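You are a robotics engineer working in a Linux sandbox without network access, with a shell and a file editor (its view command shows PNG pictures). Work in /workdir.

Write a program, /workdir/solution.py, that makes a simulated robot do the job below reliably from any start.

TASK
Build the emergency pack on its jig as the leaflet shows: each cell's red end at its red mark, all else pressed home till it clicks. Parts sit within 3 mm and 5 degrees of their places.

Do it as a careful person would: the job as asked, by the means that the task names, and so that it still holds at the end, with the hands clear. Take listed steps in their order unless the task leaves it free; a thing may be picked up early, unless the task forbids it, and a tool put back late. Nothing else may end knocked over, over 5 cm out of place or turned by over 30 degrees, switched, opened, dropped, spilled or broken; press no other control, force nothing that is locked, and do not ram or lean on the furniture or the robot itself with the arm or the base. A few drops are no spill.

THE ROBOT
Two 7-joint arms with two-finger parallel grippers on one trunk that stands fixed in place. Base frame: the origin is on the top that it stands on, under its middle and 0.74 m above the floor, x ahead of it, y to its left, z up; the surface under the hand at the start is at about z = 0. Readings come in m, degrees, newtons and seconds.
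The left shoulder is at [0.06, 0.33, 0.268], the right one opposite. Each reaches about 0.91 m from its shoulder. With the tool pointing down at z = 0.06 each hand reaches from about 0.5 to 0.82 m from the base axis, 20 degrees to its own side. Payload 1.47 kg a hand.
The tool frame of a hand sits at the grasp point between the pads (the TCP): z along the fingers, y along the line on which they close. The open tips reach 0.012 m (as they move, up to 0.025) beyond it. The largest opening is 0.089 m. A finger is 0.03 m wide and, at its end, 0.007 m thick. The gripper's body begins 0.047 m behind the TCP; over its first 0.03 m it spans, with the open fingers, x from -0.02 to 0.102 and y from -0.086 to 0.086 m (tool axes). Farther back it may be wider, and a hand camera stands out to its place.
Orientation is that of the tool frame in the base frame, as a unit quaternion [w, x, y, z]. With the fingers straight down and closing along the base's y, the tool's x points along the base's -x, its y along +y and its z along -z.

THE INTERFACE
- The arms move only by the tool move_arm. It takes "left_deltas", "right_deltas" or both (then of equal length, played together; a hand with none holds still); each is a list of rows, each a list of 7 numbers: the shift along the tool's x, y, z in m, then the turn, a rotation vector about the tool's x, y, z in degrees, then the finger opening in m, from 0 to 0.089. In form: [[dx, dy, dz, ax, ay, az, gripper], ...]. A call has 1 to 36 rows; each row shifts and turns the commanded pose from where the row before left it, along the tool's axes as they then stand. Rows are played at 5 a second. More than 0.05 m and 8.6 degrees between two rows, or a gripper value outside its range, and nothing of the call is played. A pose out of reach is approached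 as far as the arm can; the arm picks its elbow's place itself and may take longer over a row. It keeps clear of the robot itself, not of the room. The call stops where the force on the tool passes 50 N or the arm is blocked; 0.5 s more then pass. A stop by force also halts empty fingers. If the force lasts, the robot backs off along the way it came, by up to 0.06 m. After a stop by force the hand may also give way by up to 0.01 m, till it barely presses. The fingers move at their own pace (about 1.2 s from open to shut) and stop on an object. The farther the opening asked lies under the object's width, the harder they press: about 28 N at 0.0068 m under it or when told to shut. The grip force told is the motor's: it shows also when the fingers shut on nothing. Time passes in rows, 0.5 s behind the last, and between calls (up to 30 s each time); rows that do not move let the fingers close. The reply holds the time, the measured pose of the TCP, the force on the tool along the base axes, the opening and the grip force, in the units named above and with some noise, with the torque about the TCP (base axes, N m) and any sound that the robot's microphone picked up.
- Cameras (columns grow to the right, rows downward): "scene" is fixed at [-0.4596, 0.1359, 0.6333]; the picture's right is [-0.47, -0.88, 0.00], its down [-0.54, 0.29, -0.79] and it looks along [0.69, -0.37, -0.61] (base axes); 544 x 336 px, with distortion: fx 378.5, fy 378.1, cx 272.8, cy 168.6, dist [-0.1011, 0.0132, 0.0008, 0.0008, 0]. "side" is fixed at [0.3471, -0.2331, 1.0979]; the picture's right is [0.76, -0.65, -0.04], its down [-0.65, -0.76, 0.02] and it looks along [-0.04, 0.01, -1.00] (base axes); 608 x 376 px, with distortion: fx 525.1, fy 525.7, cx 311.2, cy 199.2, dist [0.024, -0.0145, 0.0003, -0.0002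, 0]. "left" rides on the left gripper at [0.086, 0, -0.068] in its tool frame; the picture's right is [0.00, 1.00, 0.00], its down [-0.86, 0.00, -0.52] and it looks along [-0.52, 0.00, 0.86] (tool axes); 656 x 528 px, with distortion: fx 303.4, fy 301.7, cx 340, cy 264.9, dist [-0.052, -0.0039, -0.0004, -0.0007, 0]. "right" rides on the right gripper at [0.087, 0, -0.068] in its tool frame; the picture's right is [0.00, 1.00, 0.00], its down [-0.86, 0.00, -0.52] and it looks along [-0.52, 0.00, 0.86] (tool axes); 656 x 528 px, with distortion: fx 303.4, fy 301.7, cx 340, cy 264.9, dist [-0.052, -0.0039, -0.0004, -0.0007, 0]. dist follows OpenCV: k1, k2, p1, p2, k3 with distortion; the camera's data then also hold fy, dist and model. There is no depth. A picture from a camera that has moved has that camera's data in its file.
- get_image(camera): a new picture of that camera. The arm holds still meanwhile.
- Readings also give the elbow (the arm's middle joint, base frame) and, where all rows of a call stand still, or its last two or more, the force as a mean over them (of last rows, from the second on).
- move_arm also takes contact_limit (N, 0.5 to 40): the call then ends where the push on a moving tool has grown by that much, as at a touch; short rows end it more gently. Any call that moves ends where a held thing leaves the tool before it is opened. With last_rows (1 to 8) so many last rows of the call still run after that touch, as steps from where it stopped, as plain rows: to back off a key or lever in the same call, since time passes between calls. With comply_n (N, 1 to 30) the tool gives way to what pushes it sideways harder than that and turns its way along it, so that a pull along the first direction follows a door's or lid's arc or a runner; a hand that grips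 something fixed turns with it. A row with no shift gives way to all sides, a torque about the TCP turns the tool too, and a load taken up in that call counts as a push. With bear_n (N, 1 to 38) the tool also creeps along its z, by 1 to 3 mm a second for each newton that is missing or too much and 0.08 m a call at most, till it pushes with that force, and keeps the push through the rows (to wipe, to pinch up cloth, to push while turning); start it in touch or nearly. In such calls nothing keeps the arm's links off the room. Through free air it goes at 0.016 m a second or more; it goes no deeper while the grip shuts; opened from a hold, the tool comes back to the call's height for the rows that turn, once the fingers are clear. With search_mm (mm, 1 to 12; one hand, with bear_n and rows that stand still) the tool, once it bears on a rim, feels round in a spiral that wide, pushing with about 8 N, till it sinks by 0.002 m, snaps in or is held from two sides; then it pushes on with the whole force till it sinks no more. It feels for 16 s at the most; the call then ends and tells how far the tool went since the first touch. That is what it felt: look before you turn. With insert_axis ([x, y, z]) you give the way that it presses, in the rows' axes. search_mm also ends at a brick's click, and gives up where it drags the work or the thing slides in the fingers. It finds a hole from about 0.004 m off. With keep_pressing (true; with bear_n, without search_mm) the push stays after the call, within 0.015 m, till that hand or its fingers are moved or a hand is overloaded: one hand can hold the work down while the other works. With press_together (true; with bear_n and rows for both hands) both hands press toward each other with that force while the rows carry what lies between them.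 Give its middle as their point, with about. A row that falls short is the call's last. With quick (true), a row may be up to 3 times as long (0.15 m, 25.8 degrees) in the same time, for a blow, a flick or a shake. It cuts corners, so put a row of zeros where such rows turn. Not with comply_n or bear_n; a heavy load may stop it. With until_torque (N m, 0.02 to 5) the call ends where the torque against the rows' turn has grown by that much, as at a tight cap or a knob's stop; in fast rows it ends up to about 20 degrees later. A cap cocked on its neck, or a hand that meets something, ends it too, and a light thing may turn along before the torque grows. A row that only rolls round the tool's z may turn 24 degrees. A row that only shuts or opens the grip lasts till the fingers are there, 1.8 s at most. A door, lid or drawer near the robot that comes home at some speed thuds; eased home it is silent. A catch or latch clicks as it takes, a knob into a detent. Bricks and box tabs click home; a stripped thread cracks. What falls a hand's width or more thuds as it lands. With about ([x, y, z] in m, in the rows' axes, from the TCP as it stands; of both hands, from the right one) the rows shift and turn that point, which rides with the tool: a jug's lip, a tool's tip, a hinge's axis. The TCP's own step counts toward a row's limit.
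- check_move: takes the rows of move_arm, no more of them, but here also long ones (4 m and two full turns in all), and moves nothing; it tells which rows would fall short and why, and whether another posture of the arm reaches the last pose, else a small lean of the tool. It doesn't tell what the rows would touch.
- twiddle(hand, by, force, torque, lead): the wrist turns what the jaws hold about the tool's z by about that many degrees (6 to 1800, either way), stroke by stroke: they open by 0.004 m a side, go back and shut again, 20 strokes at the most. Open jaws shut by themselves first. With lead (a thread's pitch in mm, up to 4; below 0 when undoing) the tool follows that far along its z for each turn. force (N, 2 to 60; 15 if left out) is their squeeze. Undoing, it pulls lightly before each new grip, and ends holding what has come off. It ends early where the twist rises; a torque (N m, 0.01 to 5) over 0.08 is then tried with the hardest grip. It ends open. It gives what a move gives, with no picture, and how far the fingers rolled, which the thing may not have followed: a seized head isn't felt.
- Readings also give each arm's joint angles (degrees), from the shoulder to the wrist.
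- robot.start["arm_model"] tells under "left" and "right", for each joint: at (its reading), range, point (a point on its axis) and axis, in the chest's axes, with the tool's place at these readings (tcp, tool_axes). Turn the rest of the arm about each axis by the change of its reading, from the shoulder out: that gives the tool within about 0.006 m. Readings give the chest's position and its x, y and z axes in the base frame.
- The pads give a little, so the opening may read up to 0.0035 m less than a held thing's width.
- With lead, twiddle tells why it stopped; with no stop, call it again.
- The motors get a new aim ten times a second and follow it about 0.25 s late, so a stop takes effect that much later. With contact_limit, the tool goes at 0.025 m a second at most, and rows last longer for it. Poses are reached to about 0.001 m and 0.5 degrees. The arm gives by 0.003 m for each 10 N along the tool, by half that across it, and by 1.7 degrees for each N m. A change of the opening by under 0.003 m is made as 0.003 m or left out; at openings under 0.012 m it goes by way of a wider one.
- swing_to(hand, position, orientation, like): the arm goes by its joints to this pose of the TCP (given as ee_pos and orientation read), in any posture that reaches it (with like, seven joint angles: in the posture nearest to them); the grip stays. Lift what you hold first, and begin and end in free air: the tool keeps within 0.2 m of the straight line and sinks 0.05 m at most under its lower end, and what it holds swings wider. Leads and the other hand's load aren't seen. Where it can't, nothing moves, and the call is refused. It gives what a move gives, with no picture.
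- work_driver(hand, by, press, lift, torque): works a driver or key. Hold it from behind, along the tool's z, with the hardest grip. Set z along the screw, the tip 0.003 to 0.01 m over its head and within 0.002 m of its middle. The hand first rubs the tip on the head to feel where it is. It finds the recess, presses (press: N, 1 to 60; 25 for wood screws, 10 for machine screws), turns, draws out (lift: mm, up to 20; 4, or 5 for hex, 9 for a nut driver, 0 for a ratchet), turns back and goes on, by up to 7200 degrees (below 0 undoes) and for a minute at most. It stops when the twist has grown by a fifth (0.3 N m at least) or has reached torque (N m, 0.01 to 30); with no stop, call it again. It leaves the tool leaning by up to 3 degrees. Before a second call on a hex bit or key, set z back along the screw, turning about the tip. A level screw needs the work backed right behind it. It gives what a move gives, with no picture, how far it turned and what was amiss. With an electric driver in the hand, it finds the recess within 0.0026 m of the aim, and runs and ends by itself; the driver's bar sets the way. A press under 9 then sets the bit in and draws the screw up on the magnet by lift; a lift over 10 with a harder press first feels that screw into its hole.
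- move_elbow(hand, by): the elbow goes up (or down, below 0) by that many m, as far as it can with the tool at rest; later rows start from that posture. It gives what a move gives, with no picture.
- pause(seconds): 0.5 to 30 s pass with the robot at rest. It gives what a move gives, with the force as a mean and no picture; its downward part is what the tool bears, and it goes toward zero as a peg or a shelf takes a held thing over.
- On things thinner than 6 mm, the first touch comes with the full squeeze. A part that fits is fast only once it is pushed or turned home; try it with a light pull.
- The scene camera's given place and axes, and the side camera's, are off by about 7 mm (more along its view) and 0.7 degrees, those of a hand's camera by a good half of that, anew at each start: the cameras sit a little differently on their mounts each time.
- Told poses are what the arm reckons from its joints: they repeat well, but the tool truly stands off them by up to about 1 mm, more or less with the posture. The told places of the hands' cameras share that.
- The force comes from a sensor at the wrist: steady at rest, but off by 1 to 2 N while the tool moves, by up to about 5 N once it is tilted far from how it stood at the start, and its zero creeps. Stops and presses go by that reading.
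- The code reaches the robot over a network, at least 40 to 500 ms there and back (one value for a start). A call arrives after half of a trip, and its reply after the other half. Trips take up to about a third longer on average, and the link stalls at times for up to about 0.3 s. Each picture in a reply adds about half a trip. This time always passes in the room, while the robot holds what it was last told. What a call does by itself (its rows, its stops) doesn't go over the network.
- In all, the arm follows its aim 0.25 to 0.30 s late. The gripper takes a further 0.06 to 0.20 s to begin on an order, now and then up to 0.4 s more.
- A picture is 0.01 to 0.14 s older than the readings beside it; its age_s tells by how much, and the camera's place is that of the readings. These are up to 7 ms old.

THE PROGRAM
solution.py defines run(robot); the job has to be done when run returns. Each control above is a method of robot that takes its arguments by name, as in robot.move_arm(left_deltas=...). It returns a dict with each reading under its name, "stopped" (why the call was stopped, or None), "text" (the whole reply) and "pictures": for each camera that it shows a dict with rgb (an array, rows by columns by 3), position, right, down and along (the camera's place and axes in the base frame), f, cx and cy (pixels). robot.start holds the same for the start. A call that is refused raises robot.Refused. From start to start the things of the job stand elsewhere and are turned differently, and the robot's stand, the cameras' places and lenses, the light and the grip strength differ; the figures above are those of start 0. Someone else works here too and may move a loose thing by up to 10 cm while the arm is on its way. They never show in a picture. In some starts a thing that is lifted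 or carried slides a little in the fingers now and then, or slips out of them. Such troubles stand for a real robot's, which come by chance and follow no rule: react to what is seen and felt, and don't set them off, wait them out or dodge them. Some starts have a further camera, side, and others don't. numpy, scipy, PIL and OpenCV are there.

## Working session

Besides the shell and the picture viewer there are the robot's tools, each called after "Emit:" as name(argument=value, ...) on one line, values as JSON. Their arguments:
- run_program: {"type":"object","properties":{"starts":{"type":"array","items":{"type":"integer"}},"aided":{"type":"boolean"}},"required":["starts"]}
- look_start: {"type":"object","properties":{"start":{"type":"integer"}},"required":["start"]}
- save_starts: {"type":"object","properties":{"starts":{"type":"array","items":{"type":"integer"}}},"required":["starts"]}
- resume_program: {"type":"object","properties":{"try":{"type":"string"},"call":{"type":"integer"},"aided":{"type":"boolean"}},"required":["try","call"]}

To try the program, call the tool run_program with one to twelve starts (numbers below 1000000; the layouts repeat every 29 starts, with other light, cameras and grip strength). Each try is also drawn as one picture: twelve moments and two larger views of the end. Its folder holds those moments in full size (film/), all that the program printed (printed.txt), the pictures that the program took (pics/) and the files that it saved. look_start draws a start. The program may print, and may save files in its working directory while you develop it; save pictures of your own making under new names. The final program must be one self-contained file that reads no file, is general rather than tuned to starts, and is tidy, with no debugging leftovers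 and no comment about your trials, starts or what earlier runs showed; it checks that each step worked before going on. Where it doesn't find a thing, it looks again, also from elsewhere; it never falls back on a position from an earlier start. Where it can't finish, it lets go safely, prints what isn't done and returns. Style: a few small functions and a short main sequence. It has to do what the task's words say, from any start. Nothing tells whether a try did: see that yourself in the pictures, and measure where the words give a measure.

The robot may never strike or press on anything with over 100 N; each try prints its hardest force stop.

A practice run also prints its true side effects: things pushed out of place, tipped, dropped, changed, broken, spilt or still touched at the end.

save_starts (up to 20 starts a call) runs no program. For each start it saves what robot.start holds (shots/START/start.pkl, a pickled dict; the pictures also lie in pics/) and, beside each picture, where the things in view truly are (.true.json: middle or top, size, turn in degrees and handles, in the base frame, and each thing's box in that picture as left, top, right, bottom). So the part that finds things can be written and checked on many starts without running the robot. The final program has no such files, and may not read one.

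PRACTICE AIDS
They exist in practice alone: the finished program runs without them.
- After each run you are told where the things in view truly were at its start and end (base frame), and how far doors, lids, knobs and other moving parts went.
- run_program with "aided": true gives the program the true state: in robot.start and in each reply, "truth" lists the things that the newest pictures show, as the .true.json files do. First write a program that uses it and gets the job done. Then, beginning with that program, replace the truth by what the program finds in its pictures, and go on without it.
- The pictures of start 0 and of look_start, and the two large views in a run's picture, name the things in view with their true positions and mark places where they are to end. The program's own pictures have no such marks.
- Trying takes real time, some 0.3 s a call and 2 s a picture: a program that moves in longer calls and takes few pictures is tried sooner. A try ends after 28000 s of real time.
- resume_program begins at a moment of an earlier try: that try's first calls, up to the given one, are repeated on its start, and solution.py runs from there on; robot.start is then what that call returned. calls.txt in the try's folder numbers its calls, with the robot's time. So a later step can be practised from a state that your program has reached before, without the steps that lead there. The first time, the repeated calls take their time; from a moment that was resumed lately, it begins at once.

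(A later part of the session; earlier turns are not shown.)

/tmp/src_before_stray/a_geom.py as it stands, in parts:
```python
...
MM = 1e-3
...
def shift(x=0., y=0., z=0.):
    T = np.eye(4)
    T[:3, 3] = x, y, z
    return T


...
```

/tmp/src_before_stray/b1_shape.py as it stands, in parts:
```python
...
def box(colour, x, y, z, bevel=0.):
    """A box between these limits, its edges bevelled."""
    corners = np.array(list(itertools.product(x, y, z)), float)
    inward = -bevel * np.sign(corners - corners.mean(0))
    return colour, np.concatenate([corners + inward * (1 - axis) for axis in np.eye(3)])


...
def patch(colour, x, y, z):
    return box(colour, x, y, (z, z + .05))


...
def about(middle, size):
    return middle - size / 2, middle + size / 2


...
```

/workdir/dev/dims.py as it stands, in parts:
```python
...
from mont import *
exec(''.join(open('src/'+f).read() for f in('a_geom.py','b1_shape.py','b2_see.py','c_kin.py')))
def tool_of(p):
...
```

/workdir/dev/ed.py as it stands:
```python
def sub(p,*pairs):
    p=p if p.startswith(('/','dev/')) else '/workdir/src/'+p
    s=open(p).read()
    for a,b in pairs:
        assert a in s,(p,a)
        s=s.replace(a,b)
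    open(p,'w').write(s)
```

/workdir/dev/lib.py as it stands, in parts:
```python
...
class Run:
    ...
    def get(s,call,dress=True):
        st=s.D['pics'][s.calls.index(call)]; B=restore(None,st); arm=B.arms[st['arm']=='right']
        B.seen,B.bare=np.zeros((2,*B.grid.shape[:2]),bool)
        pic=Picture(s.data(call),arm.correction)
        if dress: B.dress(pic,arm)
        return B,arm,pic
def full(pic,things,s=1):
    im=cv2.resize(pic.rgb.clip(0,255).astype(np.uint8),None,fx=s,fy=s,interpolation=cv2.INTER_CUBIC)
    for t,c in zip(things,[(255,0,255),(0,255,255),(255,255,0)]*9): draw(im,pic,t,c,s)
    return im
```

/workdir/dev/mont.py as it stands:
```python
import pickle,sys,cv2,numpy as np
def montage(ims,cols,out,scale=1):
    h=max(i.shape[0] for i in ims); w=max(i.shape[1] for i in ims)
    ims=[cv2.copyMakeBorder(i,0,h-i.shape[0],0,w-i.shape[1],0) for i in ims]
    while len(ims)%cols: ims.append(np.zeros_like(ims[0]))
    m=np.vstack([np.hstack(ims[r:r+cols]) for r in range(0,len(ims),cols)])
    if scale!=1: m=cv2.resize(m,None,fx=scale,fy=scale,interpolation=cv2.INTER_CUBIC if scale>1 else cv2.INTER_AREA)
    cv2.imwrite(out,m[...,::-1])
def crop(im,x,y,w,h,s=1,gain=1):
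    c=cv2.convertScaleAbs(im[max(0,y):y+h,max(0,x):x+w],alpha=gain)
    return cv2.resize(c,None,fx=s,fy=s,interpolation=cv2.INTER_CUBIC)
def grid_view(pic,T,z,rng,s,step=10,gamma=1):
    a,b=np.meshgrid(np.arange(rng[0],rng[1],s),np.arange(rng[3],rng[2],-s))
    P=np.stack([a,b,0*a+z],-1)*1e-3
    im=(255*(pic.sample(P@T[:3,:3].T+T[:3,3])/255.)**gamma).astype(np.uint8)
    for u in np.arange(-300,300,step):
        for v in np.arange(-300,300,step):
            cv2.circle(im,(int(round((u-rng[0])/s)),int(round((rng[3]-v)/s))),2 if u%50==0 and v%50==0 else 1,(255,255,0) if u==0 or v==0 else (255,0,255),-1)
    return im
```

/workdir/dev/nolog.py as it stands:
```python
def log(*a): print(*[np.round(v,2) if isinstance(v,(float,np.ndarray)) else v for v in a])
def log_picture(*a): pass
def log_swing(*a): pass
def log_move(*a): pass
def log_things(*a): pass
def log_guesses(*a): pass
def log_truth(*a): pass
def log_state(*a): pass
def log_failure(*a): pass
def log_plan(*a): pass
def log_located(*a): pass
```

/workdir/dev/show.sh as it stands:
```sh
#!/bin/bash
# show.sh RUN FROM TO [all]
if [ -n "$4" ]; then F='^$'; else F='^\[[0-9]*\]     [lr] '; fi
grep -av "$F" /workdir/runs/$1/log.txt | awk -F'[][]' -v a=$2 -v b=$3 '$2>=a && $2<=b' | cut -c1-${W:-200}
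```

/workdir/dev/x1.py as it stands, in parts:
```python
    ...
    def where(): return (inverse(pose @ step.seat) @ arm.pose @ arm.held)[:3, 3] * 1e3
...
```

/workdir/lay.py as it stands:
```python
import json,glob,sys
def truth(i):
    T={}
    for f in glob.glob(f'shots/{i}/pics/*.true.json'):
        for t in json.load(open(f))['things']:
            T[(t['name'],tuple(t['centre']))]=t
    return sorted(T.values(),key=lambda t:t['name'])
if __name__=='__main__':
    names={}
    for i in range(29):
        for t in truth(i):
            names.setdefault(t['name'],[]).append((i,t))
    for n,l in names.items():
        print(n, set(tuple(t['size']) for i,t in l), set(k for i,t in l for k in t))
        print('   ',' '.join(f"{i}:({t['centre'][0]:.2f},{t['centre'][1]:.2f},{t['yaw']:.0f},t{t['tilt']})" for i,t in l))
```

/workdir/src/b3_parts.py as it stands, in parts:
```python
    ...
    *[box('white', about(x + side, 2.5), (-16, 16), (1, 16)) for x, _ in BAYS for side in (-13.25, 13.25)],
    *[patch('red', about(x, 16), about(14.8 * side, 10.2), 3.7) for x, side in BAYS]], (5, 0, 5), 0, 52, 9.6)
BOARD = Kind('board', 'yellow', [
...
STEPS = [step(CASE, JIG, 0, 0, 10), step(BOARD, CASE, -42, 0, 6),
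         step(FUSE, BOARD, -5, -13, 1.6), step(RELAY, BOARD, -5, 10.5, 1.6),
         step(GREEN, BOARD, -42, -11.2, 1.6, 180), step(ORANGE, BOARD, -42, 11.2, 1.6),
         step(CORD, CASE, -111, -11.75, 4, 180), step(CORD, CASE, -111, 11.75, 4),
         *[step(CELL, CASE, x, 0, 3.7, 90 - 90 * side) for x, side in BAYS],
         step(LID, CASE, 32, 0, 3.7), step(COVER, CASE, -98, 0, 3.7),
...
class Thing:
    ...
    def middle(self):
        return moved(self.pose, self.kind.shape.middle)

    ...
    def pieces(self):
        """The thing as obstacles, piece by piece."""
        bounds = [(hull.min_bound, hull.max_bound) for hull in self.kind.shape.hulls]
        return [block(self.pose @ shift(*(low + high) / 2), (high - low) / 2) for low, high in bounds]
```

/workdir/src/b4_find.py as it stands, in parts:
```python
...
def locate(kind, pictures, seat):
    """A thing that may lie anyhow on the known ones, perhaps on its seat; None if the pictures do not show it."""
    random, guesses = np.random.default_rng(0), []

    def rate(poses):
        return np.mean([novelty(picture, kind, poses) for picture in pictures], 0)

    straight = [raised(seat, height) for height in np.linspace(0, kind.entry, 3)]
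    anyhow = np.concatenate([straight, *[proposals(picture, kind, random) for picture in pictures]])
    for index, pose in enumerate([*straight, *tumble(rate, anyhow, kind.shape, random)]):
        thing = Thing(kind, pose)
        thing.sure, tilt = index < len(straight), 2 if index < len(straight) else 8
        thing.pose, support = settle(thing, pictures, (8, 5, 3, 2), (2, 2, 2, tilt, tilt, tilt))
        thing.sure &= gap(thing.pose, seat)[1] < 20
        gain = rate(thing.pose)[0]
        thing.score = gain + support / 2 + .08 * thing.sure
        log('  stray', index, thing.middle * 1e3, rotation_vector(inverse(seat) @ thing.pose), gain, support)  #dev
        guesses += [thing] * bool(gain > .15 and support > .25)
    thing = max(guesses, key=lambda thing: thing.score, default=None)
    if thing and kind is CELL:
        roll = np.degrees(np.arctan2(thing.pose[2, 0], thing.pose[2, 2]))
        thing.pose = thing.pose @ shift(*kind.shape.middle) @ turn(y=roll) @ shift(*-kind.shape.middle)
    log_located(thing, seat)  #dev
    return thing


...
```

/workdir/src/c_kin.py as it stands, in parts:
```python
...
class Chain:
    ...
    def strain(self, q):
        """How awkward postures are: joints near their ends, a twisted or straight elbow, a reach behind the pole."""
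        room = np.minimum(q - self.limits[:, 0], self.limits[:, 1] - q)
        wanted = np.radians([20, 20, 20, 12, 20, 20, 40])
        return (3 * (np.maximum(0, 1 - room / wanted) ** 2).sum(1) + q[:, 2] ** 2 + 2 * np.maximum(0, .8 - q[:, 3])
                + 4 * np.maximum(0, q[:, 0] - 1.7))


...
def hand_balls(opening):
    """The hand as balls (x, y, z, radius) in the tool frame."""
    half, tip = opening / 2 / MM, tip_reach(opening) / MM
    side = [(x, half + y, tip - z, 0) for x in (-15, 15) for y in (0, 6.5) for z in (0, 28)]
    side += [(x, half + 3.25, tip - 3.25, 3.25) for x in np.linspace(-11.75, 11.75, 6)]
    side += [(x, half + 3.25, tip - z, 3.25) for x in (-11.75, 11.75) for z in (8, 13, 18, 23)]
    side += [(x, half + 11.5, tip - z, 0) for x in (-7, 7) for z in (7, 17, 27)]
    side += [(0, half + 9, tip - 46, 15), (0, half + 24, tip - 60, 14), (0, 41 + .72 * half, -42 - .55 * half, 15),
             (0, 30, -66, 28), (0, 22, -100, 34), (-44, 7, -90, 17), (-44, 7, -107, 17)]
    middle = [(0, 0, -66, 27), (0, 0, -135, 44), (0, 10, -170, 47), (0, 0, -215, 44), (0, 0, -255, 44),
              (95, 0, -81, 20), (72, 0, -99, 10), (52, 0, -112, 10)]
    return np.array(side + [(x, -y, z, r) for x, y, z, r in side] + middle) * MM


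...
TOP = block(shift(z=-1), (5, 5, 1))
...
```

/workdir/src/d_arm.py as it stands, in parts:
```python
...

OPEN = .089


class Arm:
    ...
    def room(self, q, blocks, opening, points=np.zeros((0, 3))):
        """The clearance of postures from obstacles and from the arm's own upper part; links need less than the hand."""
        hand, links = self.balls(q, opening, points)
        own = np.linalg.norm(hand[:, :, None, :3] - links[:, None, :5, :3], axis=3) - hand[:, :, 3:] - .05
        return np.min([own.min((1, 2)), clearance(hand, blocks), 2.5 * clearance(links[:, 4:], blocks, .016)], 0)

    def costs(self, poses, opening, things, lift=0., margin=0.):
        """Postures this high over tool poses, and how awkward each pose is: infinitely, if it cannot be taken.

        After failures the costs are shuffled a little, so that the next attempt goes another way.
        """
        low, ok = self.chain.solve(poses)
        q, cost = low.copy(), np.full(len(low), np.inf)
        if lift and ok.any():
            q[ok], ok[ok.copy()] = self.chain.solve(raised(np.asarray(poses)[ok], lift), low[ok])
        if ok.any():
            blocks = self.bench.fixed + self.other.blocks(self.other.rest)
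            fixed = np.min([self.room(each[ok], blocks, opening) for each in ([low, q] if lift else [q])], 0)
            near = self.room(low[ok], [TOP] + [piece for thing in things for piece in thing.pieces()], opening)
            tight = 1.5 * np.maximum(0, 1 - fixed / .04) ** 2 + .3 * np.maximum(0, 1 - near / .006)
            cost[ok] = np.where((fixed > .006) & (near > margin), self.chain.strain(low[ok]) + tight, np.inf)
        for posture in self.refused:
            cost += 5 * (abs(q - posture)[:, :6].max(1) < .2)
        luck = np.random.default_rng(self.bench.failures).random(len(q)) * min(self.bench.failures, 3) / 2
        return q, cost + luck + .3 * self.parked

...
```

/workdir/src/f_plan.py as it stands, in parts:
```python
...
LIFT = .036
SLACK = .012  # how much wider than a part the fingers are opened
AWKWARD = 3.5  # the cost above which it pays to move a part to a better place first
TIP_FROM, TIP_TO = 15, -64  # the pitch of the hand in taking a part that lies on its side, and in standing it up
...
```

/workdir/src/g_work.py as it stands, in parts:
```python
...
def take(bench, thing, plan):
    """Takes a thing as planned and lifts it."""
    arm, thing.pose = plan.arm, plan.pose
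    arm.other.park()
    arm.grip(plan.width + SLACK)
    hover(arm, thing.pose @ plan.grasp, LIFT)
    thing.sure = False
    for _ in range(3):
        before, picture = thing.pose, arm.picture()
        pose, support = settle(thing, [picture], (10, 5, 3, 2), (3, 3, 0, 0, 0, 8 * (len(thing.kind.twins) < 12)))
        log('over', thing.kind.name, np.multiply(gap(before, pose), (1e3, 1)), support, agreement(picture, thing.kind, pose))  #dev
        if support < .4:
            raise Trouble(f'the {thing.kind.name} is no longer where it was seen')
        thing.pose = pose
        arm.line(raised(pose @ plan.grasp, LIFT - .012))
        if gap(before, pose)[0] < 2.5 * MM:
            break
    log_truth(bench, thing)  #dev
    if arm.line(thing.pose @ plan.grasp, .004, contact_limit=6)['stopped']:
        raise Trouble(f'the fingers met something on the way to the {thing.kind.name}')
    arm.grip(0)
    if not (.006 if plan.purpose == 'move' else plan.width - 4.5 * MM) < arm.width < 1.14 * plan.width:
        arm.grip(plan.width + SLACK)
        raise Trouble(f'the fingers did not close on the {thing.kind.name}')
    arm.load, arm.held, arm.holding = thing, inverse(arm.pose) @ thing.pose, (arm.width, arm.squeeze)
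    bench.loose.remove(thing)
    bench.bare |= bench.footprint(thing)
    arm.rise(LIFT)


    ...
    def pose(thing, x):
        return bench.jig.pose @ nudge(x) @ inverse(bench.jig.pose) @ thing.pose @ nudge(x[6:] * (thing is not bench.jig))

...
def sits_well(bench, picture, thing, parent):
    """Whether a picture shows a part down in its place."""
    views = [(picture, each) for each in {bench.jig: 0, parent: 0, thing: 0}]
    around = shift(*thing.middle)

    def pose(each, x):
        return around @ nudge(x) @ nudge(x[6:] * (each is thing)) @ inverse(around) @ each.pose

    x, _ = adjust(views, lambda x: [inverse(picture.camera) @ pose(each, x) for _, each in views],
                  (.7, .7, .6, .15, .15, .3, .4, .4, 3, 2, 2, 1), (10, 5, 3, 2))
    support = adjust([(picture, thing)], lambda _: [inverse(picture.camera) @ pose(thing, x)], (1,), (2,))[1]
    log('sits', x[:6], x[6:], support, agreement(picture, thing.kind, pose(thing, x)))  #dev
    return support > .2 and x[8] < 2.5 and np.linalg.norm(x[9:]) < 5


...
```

```bash
cd /workdir && grep -a "located\|FAILURE\|STATE\|plan \|truth\|sits\|snap" runs/025_start25/log.txt | grep -av "dropped for" | sed 's/  */ /g' | cut -c1-170
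```

```text
[61] STATE 0 case t 100.8 cpu 10.81
[65] plan case seat left 0.79 at [194.67 152.31 8. ] pitch -0.0 
[69] truth white pack case [-0.83 -0.16 0. ] yaw 92.0 91.89 tilt 0
[84] located None
[144] located case [351.67 104.46 18.22] from seat [-0.66 -0.46 0.22] [-0.05 0.02 0.27] 0.58 True
[144] truth white pack case [ 0.33 -0.46 -0.22] yaw -94.0 -93.77 tilt 0
[154] sits [ 0.15 -0.47 -0.25 -0.07 0.01 0.02] [-0.18 -0.2 -2.16 -0.73 0.72 0.15] 0.84 [0.45]
[154] truth white pack case [-0.07 0.23 -0. ] yaw -94.0 -94.04 tilt 0
[154] STATE 1 board t 336.2 cpu 115.28
[161] plan board seat left 1.66 at [505.55 353.49 9.4 ] pitch -0.0 
[167] truth charger board [-0.68 1.06 0.6 ] yaw -96.0 -96.65 tilt 0
[181] located board [355.15 145.13 25.34] from seat [ 0.54 0.17 -0.06] [ 0.07 -0.14 -0.54] 1.1 True
[181] truth charger board [-0.15 0.87 0.66] yaw -94.0 -94.58 tilt 0
[191] sits [-0.28 -0.64 -0.53 -0.11 0.06 -0.07] [-0.02 -0.1 0.67 0.18 -0.13 -0.17] 0.83 [0.18]
[191] truth charger board [-0.03 0.34 0.6 ] yaw -94.0 -94.04 tilt 0
[191] STATE 2 fuse t 395.4 cpu 120.0
[198] plan fuse tip left 1.64 at [271.23 74.17 5.5 ] pitch -15.0 [622.93 479.8 0.92]
[202] truth red fuse [-0.7 0.61 0.5 ] yaw 88.0 87.92 tilt 90
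[217] plan fuse seat left 0.02 at [623.17 478.63 8.02] pitch -0.0 
[221] truth red fuse [-0.57 0.66 -0.03] yaw 118.0 118.3 tilt 0
[236] located fuse [342.11 151.29 32.68] from seat [ 0.51 -0.12 7.06] [ 1.16 -1.54 0.23] 0.99 True
[236] truth red fuse [-0.11 0.71 0.32] yaw -94.0 -93.82 tilt 2
[236] plan fuse seat left 0.49 at [342.11 151.29 32.68] pitch -1.54 
[241] truth red fuse [-0.07 1.01 0.32] yaw -94.0 88.05 tilt 2
[252] l 8 [-0. 0. 0.4] {'bear_n': 17} z 48.0 e [-0.1 0.2 3.7] F [-2.3 1.6 17.1] w 10.9 27.8 heard: snap
[257] sits [-0.63 -0.17 0.04 -0.04 -0.24 0.27] [ 0.06 -0.03 0.56 0.3 -0.45 0.06] 0.9 [0.16]
[257] truth red fuse [-1.42 0.44 0.37] yaw 86.0 -94.04 tilt 0
[257] STATE 3 relay t 501.9 cpu 126.1
[261] plan relay seat left 0.0 at [262.02 0.11 8.38] pitch -0.0 
[266] truth blue relay [0.08 0.76 0.62] yaw 120.0 120.11 tilt 0
[281] located relay [365.13 149.39 34.04] from seat [ 0.4 -1.3 8.09] [-4.24 1.16 -0.66] 1.1 True
[281] truth blue relay [-0.13 0.61 -0.04] yaw -95.0 -94.74 tilt 4
[281] plan relay seat left 1.08 at [365.13 149.39 34.04] pitch -4.25 
[286] truth blue relay [-0.22 0.1 -0.04] yaw -95.0 -95.45 tilt 4
[298] l 8 [-0. -0. 0.4] {'bear_n': 30} z 48.3 e [ 0.1 -0. 2.8] F [-0.5 1.8 30.1] w 16.7 28.3 heard: snap
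[303] sits [-0.27 0.51 0.24 -0.39 -0.04 0.21] [-0.02 -0.22 1.51 -1.03 0.51 -0.1 ] 0.95 [0.11]
[303] truth blue relay [-0.86 1.09 1.02] yaw -94.0 -94.04 tilt 1
[303] STATE 4 green terminal t 569.6 cpu 129.61
[308] plan green terminal move left 1.09 at [175.64 430.43 6.5 ] pitch -30.0 [232.53 156.04 6.5 ]
[312] truth green lamp terminal [-0.57 -1.12 0.5 ] yaw 166.0 166.19 tilt 90
[329] plan green terminal tip left 1.62 at [241.19 157.76 6.5 ] pitch -15.0 [603.1 463.51 1.11]
[333] truth green lamp terminal [ 0.3 -0.16 0.5 ] yaw 5.0 4.75 tilt 90
[348] plan green terminal seat left 0.01 at [602.92 464.68 8.02] pitch -0.0 
[352] truth green lamp terminal [-0.59 2.36 -0.03] yaw 83.0 83.59 tilt 0
[367] located green terminal [346.24 188.25 33.23] from seat [0.06 0.82 7.61] [ 1.8 -1.4 -0.41] 0.97 True
[367] truth green lamp terminal [-0.24 0.75 -0.23] yaw 86.0 85.53 tilt 4
[367] plan green terminal seat left 0.56 at [346.24 188.25 33.23] pitch -1.81 
[372] truth green lamp terminal [-0.67 0.84 -0.23] yaw 86.0 86.44 tilt 4
[383] l 8 [-0. -0. 0.4] {'bear_n': 24} z 48.4 e [-0.5 0. 3.1] F [-0.6 1.4 22.4] w 13.3 27.1 heard: snap
[388] sits [-0.6 0.28 -0.25 -0.16 -0.07 0.05] [-0.09 -0.24 1.08 0.03 -1.37 0.02] 0.75 [0.15]
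[388] truth green lamp terminal [-1.82 0.65 0.37] yaw 86.0 85.96 tilt 0
[388] STATE 5 orange terminal t 697.0 cpu 136.45
[394] plan orange terminal tip left 1.1 at [422.31 414.79 6.5 ] pitch -15.0 [602.96 481.25 1.11]
[398] truth orange mains terminal [-1.09 0.91 0.5 ] yaw -16.0 -15.92 tilt 90
[414] plan orange terminal seat left 0.01 at [601.79 479.21 8.02] pitch -0.0 
[418] truth orange mains terminal [-0.24 0.72 -0.03] yaw -153.0 26.83 tilt 0
[433] located orange terminal [369.47 186.03 30.07] from seat [ 2.32 2.76 19.96] [ 80.55 -138.89 13.18] 0.8 False
[433] truth orange mains terminal [ 0.53 -0.03 0.93] yaw -5.0 146.46 tilt 90
[433] plan orange terminal move left 1.2 at [369.47 186.03 30.07] pitch -0.0 [240.46 117.72 17.23]
[438] truth orange mains terminal [ 1.12 -0.11 0.93] yaw -5.0 147.26 tilt 90
[439] FAILURE 7 the fingers met something on the way to the orange terminal
[447] located orange terminal [370.42 184.56 30.3 ] from seat [-2.14 -5.4 12.65] [-91.87 -50.51 -91.96] 0.74 False
[447] truth orange mains terminal [-0.42 0.44 0.7 ] yaw -8.0 -159.93 tilt 90
[447] plan orange terminal move left 1.38 at [370.42 184.56 30.3 ] pitch -40.0 [369.21 344.54 6.57]
[451] FAILURE 8 the orange terminal is no longer where it was seen
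[459] located orange terminal [370.45 184.12 30.86] from seat [ 0.85 0.38 21.03] [-155.74 -85.31 -22.68] 0.74 False
[459] truth orange mains terminal [-0.45 0.88 0.14] yaw -8.0 -35.89 tilt 90
[459] plan orange terminal move left 1.13 at [370.45 184.12 30.86] pitch 20.0 [217.05 -10.81 17.74]
[464] truth orange mains terminal [-1.26 -0.03 0.14] yaw -8.0 -31.12 tilt 90
[469] FAILURE 9 the orange terminal slipped out of the fingers
[478] located orange terminal [251.79 -17.08 8. ] from seat [ 211.92 -102.57 -17.62] [ -1.27 -2.51 105.22] 1.2 False
[478] truth orange mains terminal [ 0.21 1.08 -0. ] yaw 11.0 11.2 tilt 0
[481] plan orange terminal seat left 0.25 at [251.62 -17.19 8.02] pitch -0.0 
[485] truth orange mains terminal [ 0.24 0.99 -0.03] yaw 11.0 -169.59 tilt 0
[497] l 8 [-0. -0. 0.4] {'bear_n': 24} z 48.2 e [-0.2 0.3 2.5] F [-2.6 0.3 25. ] w 12.7 27.9 heard: snap
[502] sits [-0.81 0.91 -0.23 -0.26 -0.01 0.02] [ 0.02 0.03 1.2 0.45 -1.25 0.03] 0.83 [0.26]
[502] truth orange mains terminal [-1.16 1.23 0.37] yaw 86.0 -94.04 tilt 0
[502] STATE 6 cord grip t 876.1 cpu 152.83
[506] plan cord grip move left 0.92 at [271.63 341.56 6. ] pitch -20.0 [338.8 337.37 6. ]
[510] truth cord grip [-0.97 0.93 -0. ] yaw 132.0 131.37 tilt 90
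[523] plan cord grip tip left 1.19 at [344.03 330.12 6. ] pitch -15.0 [393.11 317.78 1.01]
[528] truth cord grip [-0.38 0.72 -0. ] yaw -61.0 -61.14 tilt 90
[544] plan cord grip seat left 0.0 at [393.96 318.24 8.5 ] pitch -0.0 
[548] truth cord grip [0.15 0.47 0.5 ] yaw 54.0 54.04 tilt 0
[562] located cord grip [347.75 215.62 23.1 ] from seat [ 0.45 0.23 17.59] [ 1.86 -178.83 -2.17] 0.93 False
[562] truth cord grip [0.25 0.38 0.9 ] yaw 86.0 -92.83 tilt 0
[562] plan cord grip move left 1.16 at [347.75 215.62 23.1 ] pitch -20.0 [237.7 117.12 17.3 ]
[566] truth cord grip [0.18 0.52 0.9 ] yaw 86.0 -93.07 tilt 0
[567] FAILURE 11 the fingers met something on the way to the cord grip
[575] located cord grip [347.77 215.36 24.15] from seat [0.22 0.28 1.66] [-0.8 -1.45 0.04] 0.9 True
[575] truth cord grip [ 0.23 0.64 -0.15] yaw 86.0 86.02 tilt 0
[583] l 8 [-0. -0. 0.4] {'bear_n': 26} z 55.3 e [-0.4 -0.7 0.8] F [-0.8 0.7 23.8] w 0.0 21.8 heard: snap
[588] sits [-0.57 0.24 -0.13 -0.12 -0.08 -0.06] [-0.03 0.15 -0.06 0.15 0.13 0.22] 0.66 [0.03]
[588] truth cord grip [-1.17 0.68 0.5 ] yaw 86.0 85.96 tilt 0
[588] STATE 7 cord grip t 1017.8 cpu 162.7
[592] plan cord grip tip left 1.25 at [299.42 554.31 6. ] pitch -15.0 [498.29 558.47 1.01]
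[597] truth cord grip [ 0.13 0.76 -0. ] yaw -144.0 -144.21 tilt 90
[615] plan cord grip seat left 0.0 at [496.65 559.07 8.5 ] pitch -0.0 
[620] truth cord grip [-0.54 0.53 0.5 ] yaw -139.0 -139.58 tilt 0
[634] located cord grip [371.37 213.78 23.52] from seat [-0.22 -0.11 1.02] [ 0.92 0.81 -0.69] 0.89 True
[634] truth cord grip [-0.37 1.22 0.48] yaw -94.0 -94.72 tilt 0
[642] l 8 [-0. -0. 0.4] {'bear_n': 20} z 55.4 e [-0.3 0. 0.9] F [-1.5 0.9 19.9] w 0.0 22.1 heard: snap
[647] sits [-0.68 0.25 0.2 -0.11 -0.06 -0.13] [-0.07 0.24 2.8 -0.21 0.06 -0.03] 0.57 [0.01]
[647] truth cord grip [-0.61 1.34 0.5 ] yaw -94.0 -94.04 tilt 0
[655] sits [-0.74 0.47 0.19 -0.1 -0.04 -0.11] [ 0.01 0.29 -0.19 0.24 0. 0.04] 0.48 [0.01]
[655] truth cord grip [-0.61 1.34 0.5 ] yaw -94.0 -94.04 tilt 0
[655] STATE 8 cell t 1127.5 cpu 167.03
[659] plan cell seat left 0.16 at [ 224.15 -146.48 14.95] pitch -0.0 
[664] truth yellow cell [0.57 0.71 0.05] yaw -94.0 -93.53 tilt 9
[678] located cell [348.63 69.8 24.98] from seat [-0.13 -1.15 -0.22] [-0.39 0. -0.72] 1.08 True
[678] truth yellow cell [0.37 0.2 0.02] yaw -94.0 -94.76 tilt 11
[689] sits [-0.22 0.52 -0.04 -0.26 -0.13 -0.09] [-0.57 -0.21 0.43 0.13 -1.11 0.06] 0.85 [0.16]
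[689] truth yellow cell [-0.69 0.4 -0.2 ] yaw -94.0 -94.04 tilt 11
[689] STATE 9 cell t 1182.2 cpu 170.36
[693] plan cell seat left 0.13 at [226.54 -98.98 14.95] pitch -0.0 
[698] truth yellow cell [1.37 0.58 0.05] yaw -94.0 -94.32 tilt 9
[713] located cell [348.15 36.29 25.65] from seat [ 0.91 -0.98 0.45] [-0.59 -0. 0.8 ] 1.03 True
[713] truth yellow cell [-0.15 0.71 0.35] yaw 87.0 86.77 tilt 8
[724] sits [ 0.02 0.42 -0.98 -0.14 -0.05 0.05] [ 0.61 0.36 0.59 -0.18 0.99 0.61] 0.83 [0.18]
[724] truth yellow cell [ 0.78 1.56 -0.2 ] yaw 87.0 85.96 tilt 11
[724] STATE 10 cell t 1238.3 cpu 173.61
[728] plan cell seat left 0.03 at [ 221.2 -195.06 14.95] pitch -0.0 
[732] truth yellow cell [0.08 0.18 0.05] yaw -94.0 -93.87 tilt 9
[746] located cell [344.01 2.52 26.7 ] from seat [-1.19 -0.93 1.5 ] [0.03 0. 0.08] 1.04 True
[746] truth yellow cell [0.99 0.48 0.3 ] yaw -94.0 -93.96 tilt 19
[757] sits [ 0.03 0.36 0.22 -0.3 -0.06 -0.06] [-0.08 0.04 -0.45 0.17 0.92 -0.83] 0.91 [0.2]
[757] truth yellow cell [ 1.14 1.73 -0.2 ] yaw -94.0 -94.04 tilt 12
[757] STATE 11 lid t 1290.0 cpu 176.77
[761] plan lid seat left 0.0 at [ 377.27 -235.95 15. ] pitch -0.0 
[766] truth long pack lid [1. 1.24 0. ] yaw -93.0 -92.95 tilt 0
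[780] located lid [349.34 71.76 30.1 ] from seat [ 0.18 -0.38 1.4 ] [ 0.38 -0.21 -0.02] 1.13 True
[780] truth long pack lid [ 0.66 1.24 -0.1 ] yaw -94.0 -94.06 tilt 0
[787] l 8 [-0. 0. 0.4] {'bear_n': 12} z 68.4 e [-0.6 0.8 1.2] F [-1.4 1.7 13.3] w 0.0 22.3 heard: snap
[792] sits [-0.29 0.01 -0.58 -0.1 -0.02 0.03] [-0.27 0.14 0.24 0. -0.63 -0.11] 0.89 [0.26]
[792] truth long pack lid [0.18 1.16 0.3 ] yaw -94.0 -94.04 tilt 0
[792] STATE 12 cover t 1348.3 cpu 180.54
[795] plan cover seat left 0.26 at [ 286.61 -282.81 14.98] pitch -0.0 
[800] truth grey terminal cover [0.64 0.42 0.02] yaw 110.0 109.89 tilt 0
[814] located cover [357.84 201.28 30.24] from seat [ 0.51 -1.25 1.57] [-0.54 -0.73 -0.91] 1.02 True
[814] truth grey terminal cover [ 0.16 0.72 -0.24] yaw -94.0 -94.94 tilt 0
[821] l 8 [0. 0. 0.4] {'bear_n': 12} z 68.4 e [0.1 0.3 1.1] F [-2.3 1.2 13. ] w 0.0 22.3 heard: snap
[826] sits [-0.24 -0.31 -0.52 -0.07 -0.05 -0.02] [-0.24 0.94 2.76 -2.66 -0.74 0.37] 0.84 [0.13]
[826] truth grey terminal cover [-0.97 0.48 0.33] yaw -94.0 -94.04 tilt 0
[834] sits [-0.58 -0.5 -0.38 -0.06 -0.04 -0.02] [-0.27 0.67 2.47 -3.06 -1.01 0.21] 0.75 [0.11]
[834] truth grey terminal cover [-0.97 0.48 0.33] yaw -94.0 -94.04 tilt 0
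[834] STATE 13 lens t 1416.7 cpu 184.15
[843] plan lens seat left 0.66 at [ 493.67 -132.23 6.9 ] pitch -0.0 
[847] truth green charge lens [0.34 1.68 0.1 ] yaw -151.0 -156.85 tilt 0
[862] located lens [352.26 107.59 48.15] from seat [-0.85 -0.1 1.05] [-0.12 0.21 -0.3 ] 1.12 True
[862] truth green charge lens [-0.26 0.41 -0.15] yaw -85.0 -94.34 tilt 0
[871] l 8 [ 0. -0.01 0.4 ] {'bear_n': 26} z 78.4 e [ 0.1 -0. 0.7] F [-2. 1.3 27.1] w 0.0 21.6 heard: snap
[876] sits [-0.66 0.01 -0.29 -0.18 -0.32 -0.07] [-0.04 0.01 -0.3 0.06 0.04 -0. ] 0.85 [0.1]
[876] truth green charge lens [-0.28 1.24 -0.1 ] yaw -85.0 -94.04 tilt 0
[876] STATE 14 button t 1481.0 cpu 188.45
[885] plan button seat left 1.06 at [493.74 -80.29 6.9 ] pitch -0.0 
[890] truth red test button [0.66 0.77 0.1 ] yaw 56.0 177.36 tilt 0
[907] located button [351.93 153.21 52.12] from seat [-9.75 -4.45 18.58] [-160.61 -51.55 15.44] 0.89 False
[907] truth red test button [ 0.07 0.79 -1.12] yaw -143.0 -57.67 tilt 0
[907] plan button move left 1.16 at [351.93 153.21 52.12] pitch -0.0 [238.42 115.22 14.82]
[911] truth red test button [-0.18 0.47 -1.12] yaw -143.0 -57.67 tilt 0
[928] plan button seat left 0.35 at [237.58 116.75 6.9 ] pitch -0.0 
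[933] truth red test button [0.03 0.97 0.1 ] yaw -88.0 46.75 tilt 0
[945] l 8 [ 0. -0. 0.4] {'bear_n': 24} z 69.3 e [-0.1 -0.3 0.4] F [-0.6 1.1 23.1] w 15.5 27.8 heard: snap
[950] sits [-0.66 -0.37 -0.16 -0.18 -0.17 -0.17] [-0.22 -0.03 -0.6 0.18 0.18 -0. ] 0.88 [0.14]
[950] truth red test button [-0.75 1.33 -0.1 ] yaw 131.0 -94.04 tilt 0
```

```bash
cd /workdir && for c in 84 144 433 562 907; do grep -a "^\[$c\]" runs/025_start25/log.txt | sed 's/  */ /g' | cut -c1-120; done; W=170 dev/show.sh 025_start25 437 439 all;  W=170 dev/show.sh 025_start25 450 451 all; W=170 dev/show.sh 025_start25 565 567 all; ./r <<'E'
from lib import *
R=Run(25); print([c for c in R.calls if 75<c<86 or 425<c<466 or 555<c<568])
ims=[]
for c in (84,433,562):
    B,arm,pic=R.get(c); ims.append(full(pic,[]))
for c in (437,451,565):
    B,arm,pic=R.get(c); ims.append(cv2.resize(full(pic,[t for t in B.loose if t.stray],2)[330:858,350:1006],None,fx=1,fy=1))
cv2.imwrite('/tmp/a.png',np.vstack([np.hstack(ims[:3]),np.hstack(ims[3:])])[...,::-1])
E
```

```text
[84] stray 0 [352.22 104.21 18.47] [-0.98 -0.11 -0.17] 0.14 0.83
[84] stray 1 [352.22 104.21 18.49] [-0.98 -0.1 -0.17] 0.14 0.84
[84] stray 2 [350.98 104.15 23.11] [-7.03 0.67 0.51] 0.07 0.52
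[84] stray 3 [351.92 104.3 17.62] [-0.14 -0.66 -0.02] 0.14 0.75
[84] stray 4 [354.08 104.61 18.35] [-16.03 1.71 1.7 ] 0.06 0.45
[84] stray 5 [358.11 102.43 16.1 ] [-18.97 1.99 -2.14] 0.1 0.46
[84] stray 6 [360.16 102.12 17.73] [-18.36 3.92 -3.2 ] 0.09 0.41
[84] stray 7 [356.38 104.26 17.07] [-20.04 1.23 0.8 ] 0.09 0.51
[84] stray 8 [349.72 99.45 16.76] [0.38 3.58 2.46] 0.08 0.42
[84] located None
[144] stray 0 [351.67 104.46 18.22] [-0.05 0.02 0.27] 0.17 0.66
[144] stray 1 [351.74 104.04 18.37] [0.41 0.17 0.19] 0.15 0.71
[144] stray 2 [350.77 102.72 29.11] [-10.43 -0.83 -1.01] -0.18 0.32
[144] stray 3 [351.75 104.24 18.33] [0.43 0.13 0.2 ] 0.16 0.71
[144] stray 4 [351.76 104.16 18.33] [0.43 0.14 0.19] 0.15 0.71
[144] stray 5 [351.63 104.49 18.14] [-0.27 -0.04 0.31] 0.16 0.65
[144] stray 6 [351.43 104.83 19.47] [ 1.16 1.77 -0.13] 0.15 0.55
[144] stray 7 [351.07 103.93 20.54] [-3.95 1.94 1.94] 0.15 0.51
[144] stray 8 [343.45 99.83 18.2 ] [ 7.87 5.95 13.12] 0.09 0.33
[144] located case [351.67 104.46 18.22] from seat [-0.66 -0.46 0.22] [-0.05 0.02 0.27] 0.58 True
[144] truth white pack case [ 0.33 -0.46 -0.22] yaw -94.0 -93.77 tilt 0
[433] stray 0 [368.02 187.74 28.1 ] [ 0.94 -0.21 -0.2 ] 0.39 0.16
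[433] stray 1 [367.93 187.8 28.88] [0.86 0.01 0.17] 0.37 0.16
[433] stray 2 [367.8 187.96 32.83] [ 1.49 -1.5 -0.45] 0.34 0.16
[433] stray 3 [370.03 186.02 29.76] [ 69.77 -161.45 -11.67] 0.5 0.53
[433] stray 4 [370.03 186.01 29.77] [ 69.85 -161.66 -11.74] 0.5 0.53
[433] stray 5 [370.07 184.65 29.93] [ 114.94 -128.45 -7.1 ] 0.46 0.32
[433] stray 6 [369.96 185.94 29.69] [ 69.32 -161.03 -12.71] 0.52 0.53
[433] stray 7 [370.81 184.96 32.42] [159.25 -44.17 44.91] 0.5 0.38
[433] stray 8 [369.47 186.03 30.07] [ 80.55 -138.89 13.18] 0.51 0.58
[433] located orange terminal [369.47 186.03 30.07] from seat [ 2.32 2.76 19.96] [ 80.55 -138.89 13.18] 0.8 False
[433] truth orange mains terminal [ 0.53 -0.03 0.93] yaw -5.0 146.46 tilt 90
[433] plan orange terminal move left 1.2 at [369.47 186.03 30.07] pitch -0.0 [240.46 117.72 17.23]
[562] stray 0 [347.77 215.65 23.11] [0.85 0.37 0.5 ] 0.47 0.74
[562] stray 1 [347.77 215.62 23.16] [0.66 0.34 0.33] 0.47 0.73
[562] stray 2 [347.77 215.61 23.18] [0.71 0.28 0.28] 0.47 0.74
[562] stray 3 [347.75 215.62 23.11] [ 1.84 -178.98 -2.01] 0.56 0.74
[562] stray 4 [347.75 215.62 23.1 ] [ 1.86 -178.83 -2.17] 0.56 0.74
[562] stray 5 [347.39 214.7 24.15] [-63.02 84.55 61.92] 0.47 0.48
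[562] stray 6 [347.75 215.62 23.11] [ 1.97 -178.95 -2.29] 0.56 0.74
[562] stray 7 [346.3 214.59 23.41] [-65.7 -77.75 -76.92] 0.53 0.45
[562] stray 8 [347.75 215.62 23.1 ] [1.36 1.33 0.98] 0.47 0.75
[562] located cord grip [347.75 215.62 23.1 ] from seat [ 0.45 0.23 17.59] [ 1.86 -178.83 -2.17] 0.93 False
[562] truth cord grip [0.25 0.38 0.9 ] yaw 86.0 -92.83 tilt 0
[562] plan cord grip move left 1.16 at [347.75 215.62 23.1 ] pitch -20.0 [237.7 117.12 17.3 ]
[907] stray 0 [355.38 142.92 50.45] [ 0.04 0.09 -0.01] -0.4 0.07
[907] stray 1 [354.84 140.96 48.16] [ 0.01 0.01 -0.01] -0.47 0.01
[907] stray 2 [353.86 142.22 50.77] [-0.02 0.06 -0.02] -0.36 0.09
[907] stray 3 [352.25 153.96 51.28] [81.38 53.73 59.43] 0.56 0.59
[907] stray 4 [351.93 153.21 52.12] [-160.61 -51.55 15.44] 0.54 0.71
[907] stray 5 [352.02 154.01 51.31] [ 3.89 99.24 2.73] 0.57 0.53
[907] stray 6 [351.72 153.83 51.58] [-112.54 7.14 -104.23] 0.56 0.55
[907] stray 7 [352.04 153.72 51.32] [-100.88 2.25 -134.1 ] 0.56 0.62
[907] stray 8 [351.88 153.18 52.11] [-173.79 12.38 14.52] 0.5 0.72
[907] located button [351.93 153.21 52.12] from seat [-9.75 -4.45 18.58] [-160.61 -51.55 15.44] 0.89 False
[907] truth red test button [ 0.07 0.79 -1.12] yaw -143.0 -57.67 tilt 0
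[907] plan button move left 1.16 at [351.93 153.21 52.12] pitch -0.0 [238.42 115.22 14.82]
[437] over orange terminal [0.58 0.79] 0.66 [0.16]
[438]     l 1 [-0.54  0.26 12.  ]  z 70.3 e [-0.3  0.2  0.2] F [0.  0.1 0. ] w 30.7 0.0 
[438] truth orange mains terminal [ 1.12 -0.11  0.93] yaw -5.0 147.26 tilt 90
[439]     l 7 [ 0.  0. 24.] {'contact_limit': 6} z 51.1 e [ 0.8 -0.1 -4.6] F [ 0.   0.  -0.2] w 30.7 0.1 stopped in row 7 (left hand): touch
[439] FAILURE 7 the fingers met something on the way to the orange terminal
[451] over orange terminal [1.89 0.14] 0.39 [0.16]
[451] FAILURE 8 the orange terminal is no longer where it was seen
[565] over cord grip [0.16 0.24] 0.83 [0.05]
[566]     l 1 [ 4.23 -0.06 11.23]  z 67.7 e [-0.   0.3  0.2] F [-0.3  0.4  0. ] w 30.4 0.0 
[566] truth cord grip [0.18 0.52 0.9 ] yaw 86.0 -93.07 tilt 0
[567]     l 7 [ 8.21 -0.   22.55] {'contact_limit': 6} z 47.7 e [-1.1 -0.3 -3.7] F [-1.  -0.1  0.7] w 30.4 0.0 stopped in row 7 (left hand): touch
[567] FAILURE 11 the fingers met something on the way to the cord grip
[80, 82, 84, 429, 431, 433, 437, 443, 445, 447, 451, 455, 457, 459, 463, 558, 560, 562, 565]
```

View /tmp/a.png

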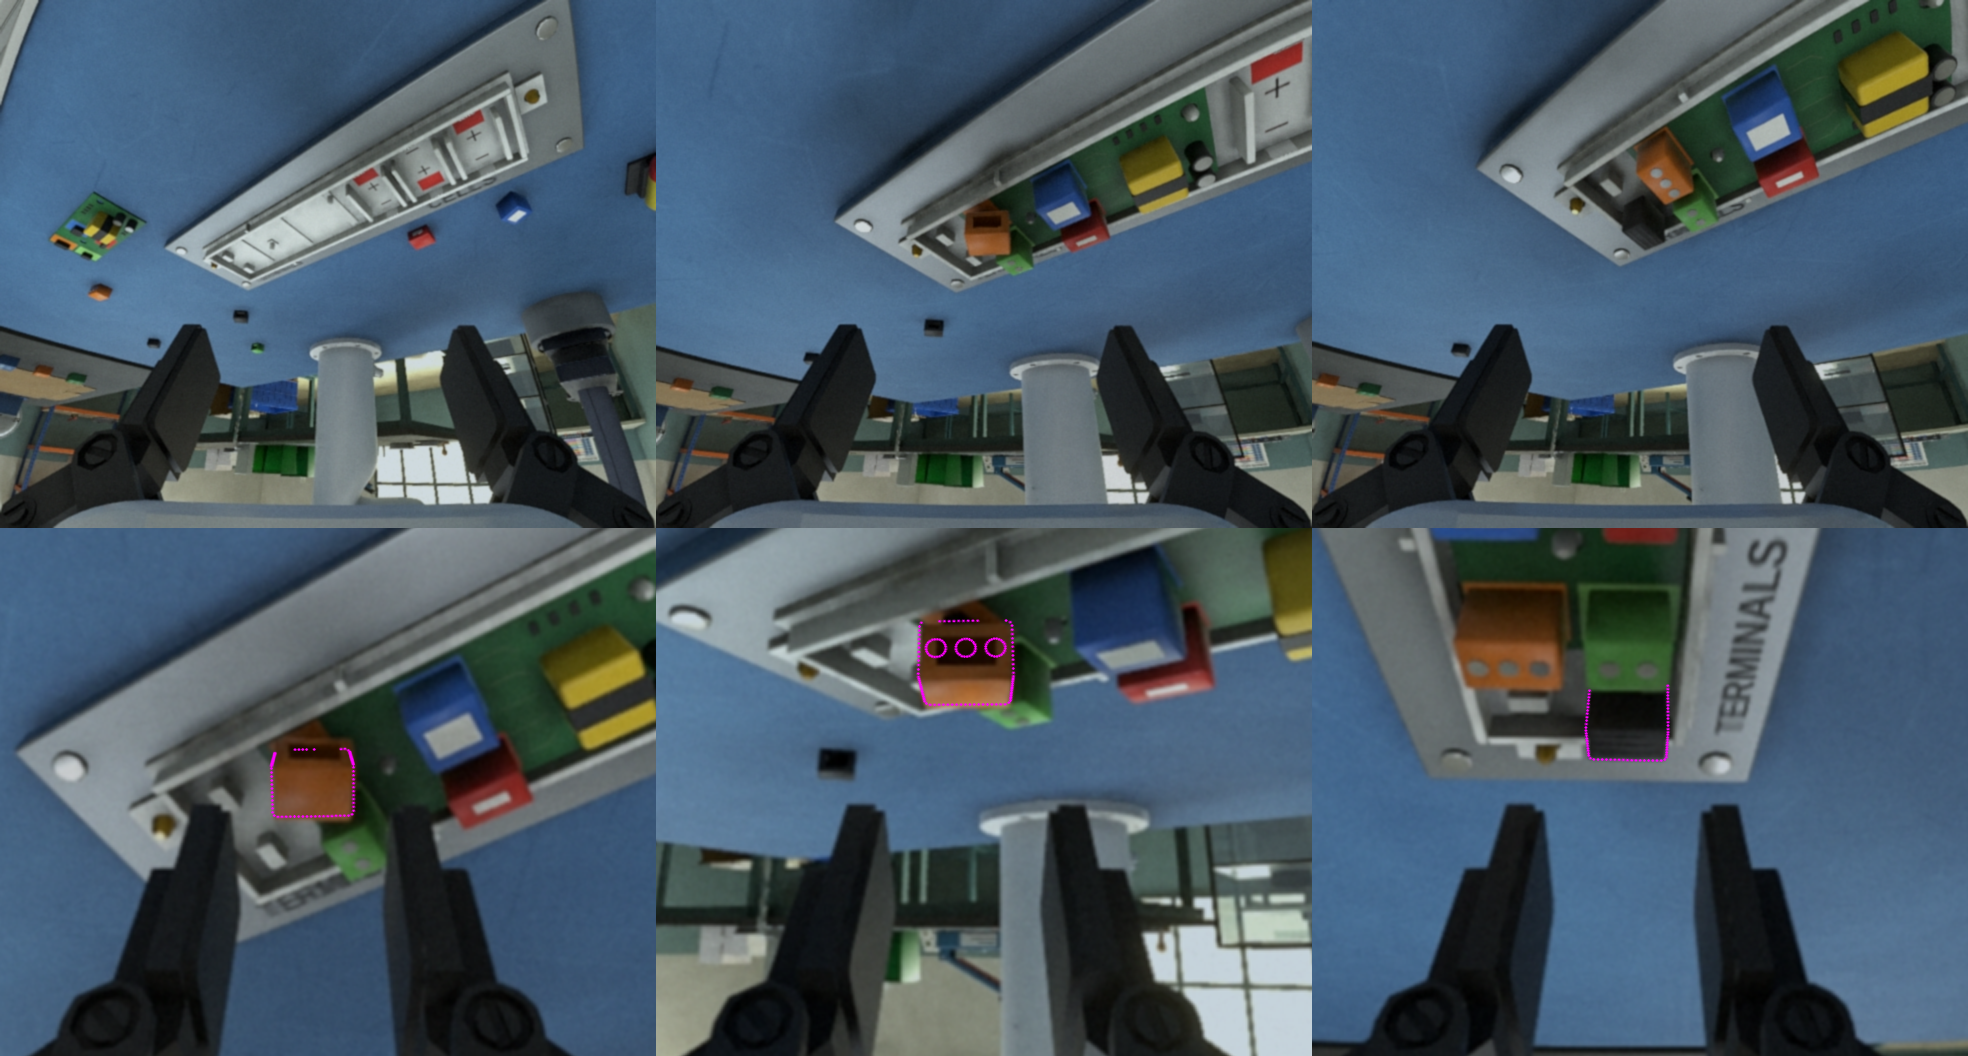

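```bash
cd /workdir && ./r <<'E'
from ed import sub
sub('d_arm.py',
("""            near = self.room(low[ok], [TOP] + [piece for thing in things for piece in thing.pieces()], opening)
            tight = 1.5 * np.maximum(0, 1 - fixed / .04) ** 2 + .3 * np.maximum(0, 1 - near / .006)
            cost[ok] = np.where((fixed > .006) & (near > margin), self.chain.strain(low[ok]) + tight, np.inf)
""","""            pieces = [piece for thing in things for piece in thing.pieces()]
            near = np.min([self.room(low[ok], pieces, width) for width in (opening, max(0, opening - SLACK))], 0)
            tight = 1.5 * np.maximum(0, 1 - fixed / .04) ** 2 + 2.5 * np.maximum(0, 1 - near / .005) ** 2
            free = (fixed > .006) & (np.minimum(near, self.room(low[ok], [TOP], opening)) > margin)
            cost[ok] = np.where(free, self.chain.strain(low[ok]) + tight, np.inf)
"""),("OPEN = .089\n","OPEN = .089\nSLACK = .012  # how much wider than a part the fingers are opened\n"))
sub('f_plan.py',("SLACK = .012  # how much wider than a part the fingers are opened\n",""))
sub('c_kin.py',("[(x, half + 11.5, tip - z, 0) for x in (-7, 7) for z in (7, 17, 27)]","[(x, half + 8, tip - z, 4) for x in (-5, 5) for z in (10, 17, 24)]"))
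sub('b3_parts.py',("    *[patch('red', about(x, 16)","    *[box('white', about(-111, 5.6), about(y, 9.6), (1, 10.3)) for y in (-11.75, 11.75)],\n    *[patch('red', about(x, 16)"))
sub('b4_find.py',("+ .08 * thing.sure","+ .12 * thing.sure + .03 * thing.pose[2, 2]"),("gain > .15 and support > .25","gain > .08 and gain + support / 2 > .4"))
sub('g_work.py',("        if support < .4:\n","        if support < (.2 if thing.stray else .4):\n"),
("x[8] < 2.5 and","x[8] < (4 if bench.clicked else 2.5) and"))
E
./r <<'E'
from lib import *
import lib
np.set_printoptions(suppress=True,precision=1)
R=Run(25); rec=[]
lib.log=lambda *a: rec.append(a)
for cs in ((80,82,84),(429,431,433),(558,560,562),(674,676,678),(858,860,862)):
    cs=R.calls[R.calls.index(cs[-1])-2:][:3]
    pics=[]
    for c in cs:
        B,arm,pic=R.get(c); pic.scene+=[o for o in B.loose if o.score>.7]; pics.append(pic)
    done=set()
    for st in STEPS[len(B.seated)+1:]:
        if st.kind in done or st.kind is STEPS[len(B.seated)].kind: continue
        done.add(st.kind); rec.clear(); t0=time.process_time()
        t=locate(st.kind,pics,B.jig.pose@shift(z=.02))
        b=max(rec,key=lambda a:a[4]+a[5]/2)
        print(cs,st.kind.name,bool(t),b[2],round(b[4],2),round(b[5],2),[o.middle*1e3 for o in B.loose if np.linalg.norm(o.middle*1e3-b[2])<30],round(time.process_time()-t0,1))
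E
```

```text
[80, 82, 84] board False [461.8 294.5  -1.6] 0.03 0.22 [array([463.1, 298. ,   9.4])] 2.1
[80, 82, 84] fuse True [271.2  74.3   5.1] 0.1 0.81 [array([268.7,  73.6,   6.9])] 0.6
[80, 82, 84] relay False [-28.8 698.6   4.3] -0.14 0.42 [] 0.4
[80, 82, 84] green terminal False [455.3 325.4   1.4] 0.21 0.28 [array([463.1, 298. ,   9.4])] 0.5
[80, 82, 84] orange terminal False [479.  339.   -5.6] -0.03 0.33 [] 0.5
[80, 82, 84] cord grip True [230.1 -90.4   4. ] 0.29 0.39 [array([227.4, -99.4,  14.9])] 0.5
[80, 82, 84] cell False [468.3 272.   -2.6] 0.03 0.27 [array([463.1, 298. ,   9.4])] 0.7
[80, 82, 84] lid False [386.9 202.9 -26. ] -0.01 0.12 [] 1.1
[80, 82, 84] cover False [468.4 284.6 -11.2] -0.04 0.16 [array([463.1, 298. ,   9.4])] 0.6
[80, 82, 84] lens True [453.8 323.8   4.9] 0.23 0.38 [array([463.1, 298. ,   9.4])] 0.4
[80, 82, 84] button False [271.8  76.4   5.2] 0.09 0.56 [array([268.7,  73.6,   6.9])] 0.5
[429, 431, 433] cord grip False [343.9 224.6  11.4] 0.07 0.69 [] 1.2
[429, 431, 433] cell False [354.9 157.    2.8] 0.01 0.0 [] 0.7
[429, 431, 433] lid False [353.1 162.1 -25.7] 0.01 0.27 [] 1.3
[429, 431, 433] cover False [362.8 179.5  -1.2] 0.02 0.45 [] 0.9
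[429, 431, 433] lens False [351.2 115.7  22.4] 0.0 0.29 [] 0.5
[429, 431, 433] button False [352.5 117.6  22. ] 0.0 0.0 [] 0.2
[558, 560, 562] cell False [363.6 173.    0.5] 0.02 0.0 [] 1.3
[558, 560, 562] lid False [361.9 153.5 -35.8] -0.01 0.31 [] 1.3
[558, 560, 562] cover False [371.  189.6  -1.1] 0.03 0.72 [] 0.9
[558, 560, 562] lens False [346.7 205.5   5.7] 0.01 0.0 [] 0.4
[558, 560, 562] button False [352.5 117.6  22. ] 0.0 0.0 [] 0.2
[674, 676, 678] lid False [352.6  75.9 -12.9] 0.0 0.41 [] 2.0
[674, 676, 678] cover True [347.1  60.5   9.4] 0.39 0.18 [] 1.0
[674, 676, 678] lens False [340.  133.2  14.6] -0.02 0.62 [] 0.6
[674, 676, 678] button True [364.2  68.1  29.7] 0.58 0.27 [] 0.6
[857, 860, 862] button False [352.1 103.8  26.9] 0.0 0.0 [] 0.8
```

```bash
cd /workdir && ./r <<'E'
from ed import sub
sub('b4_find.py',("guesses += [thing] * bool(gain > .08 and gain + support / 2 > .4)","if gain > (.3 if kind.small else .07) and support > .3 and gain + support > .6 and thing.middle[2] > 2 * MM:\n            guesses.append(thing)"))
E
python3 dev/build.py drop=bbbbbbbbbbbbbbb maxfail=28
```

```text
2073 lines
```

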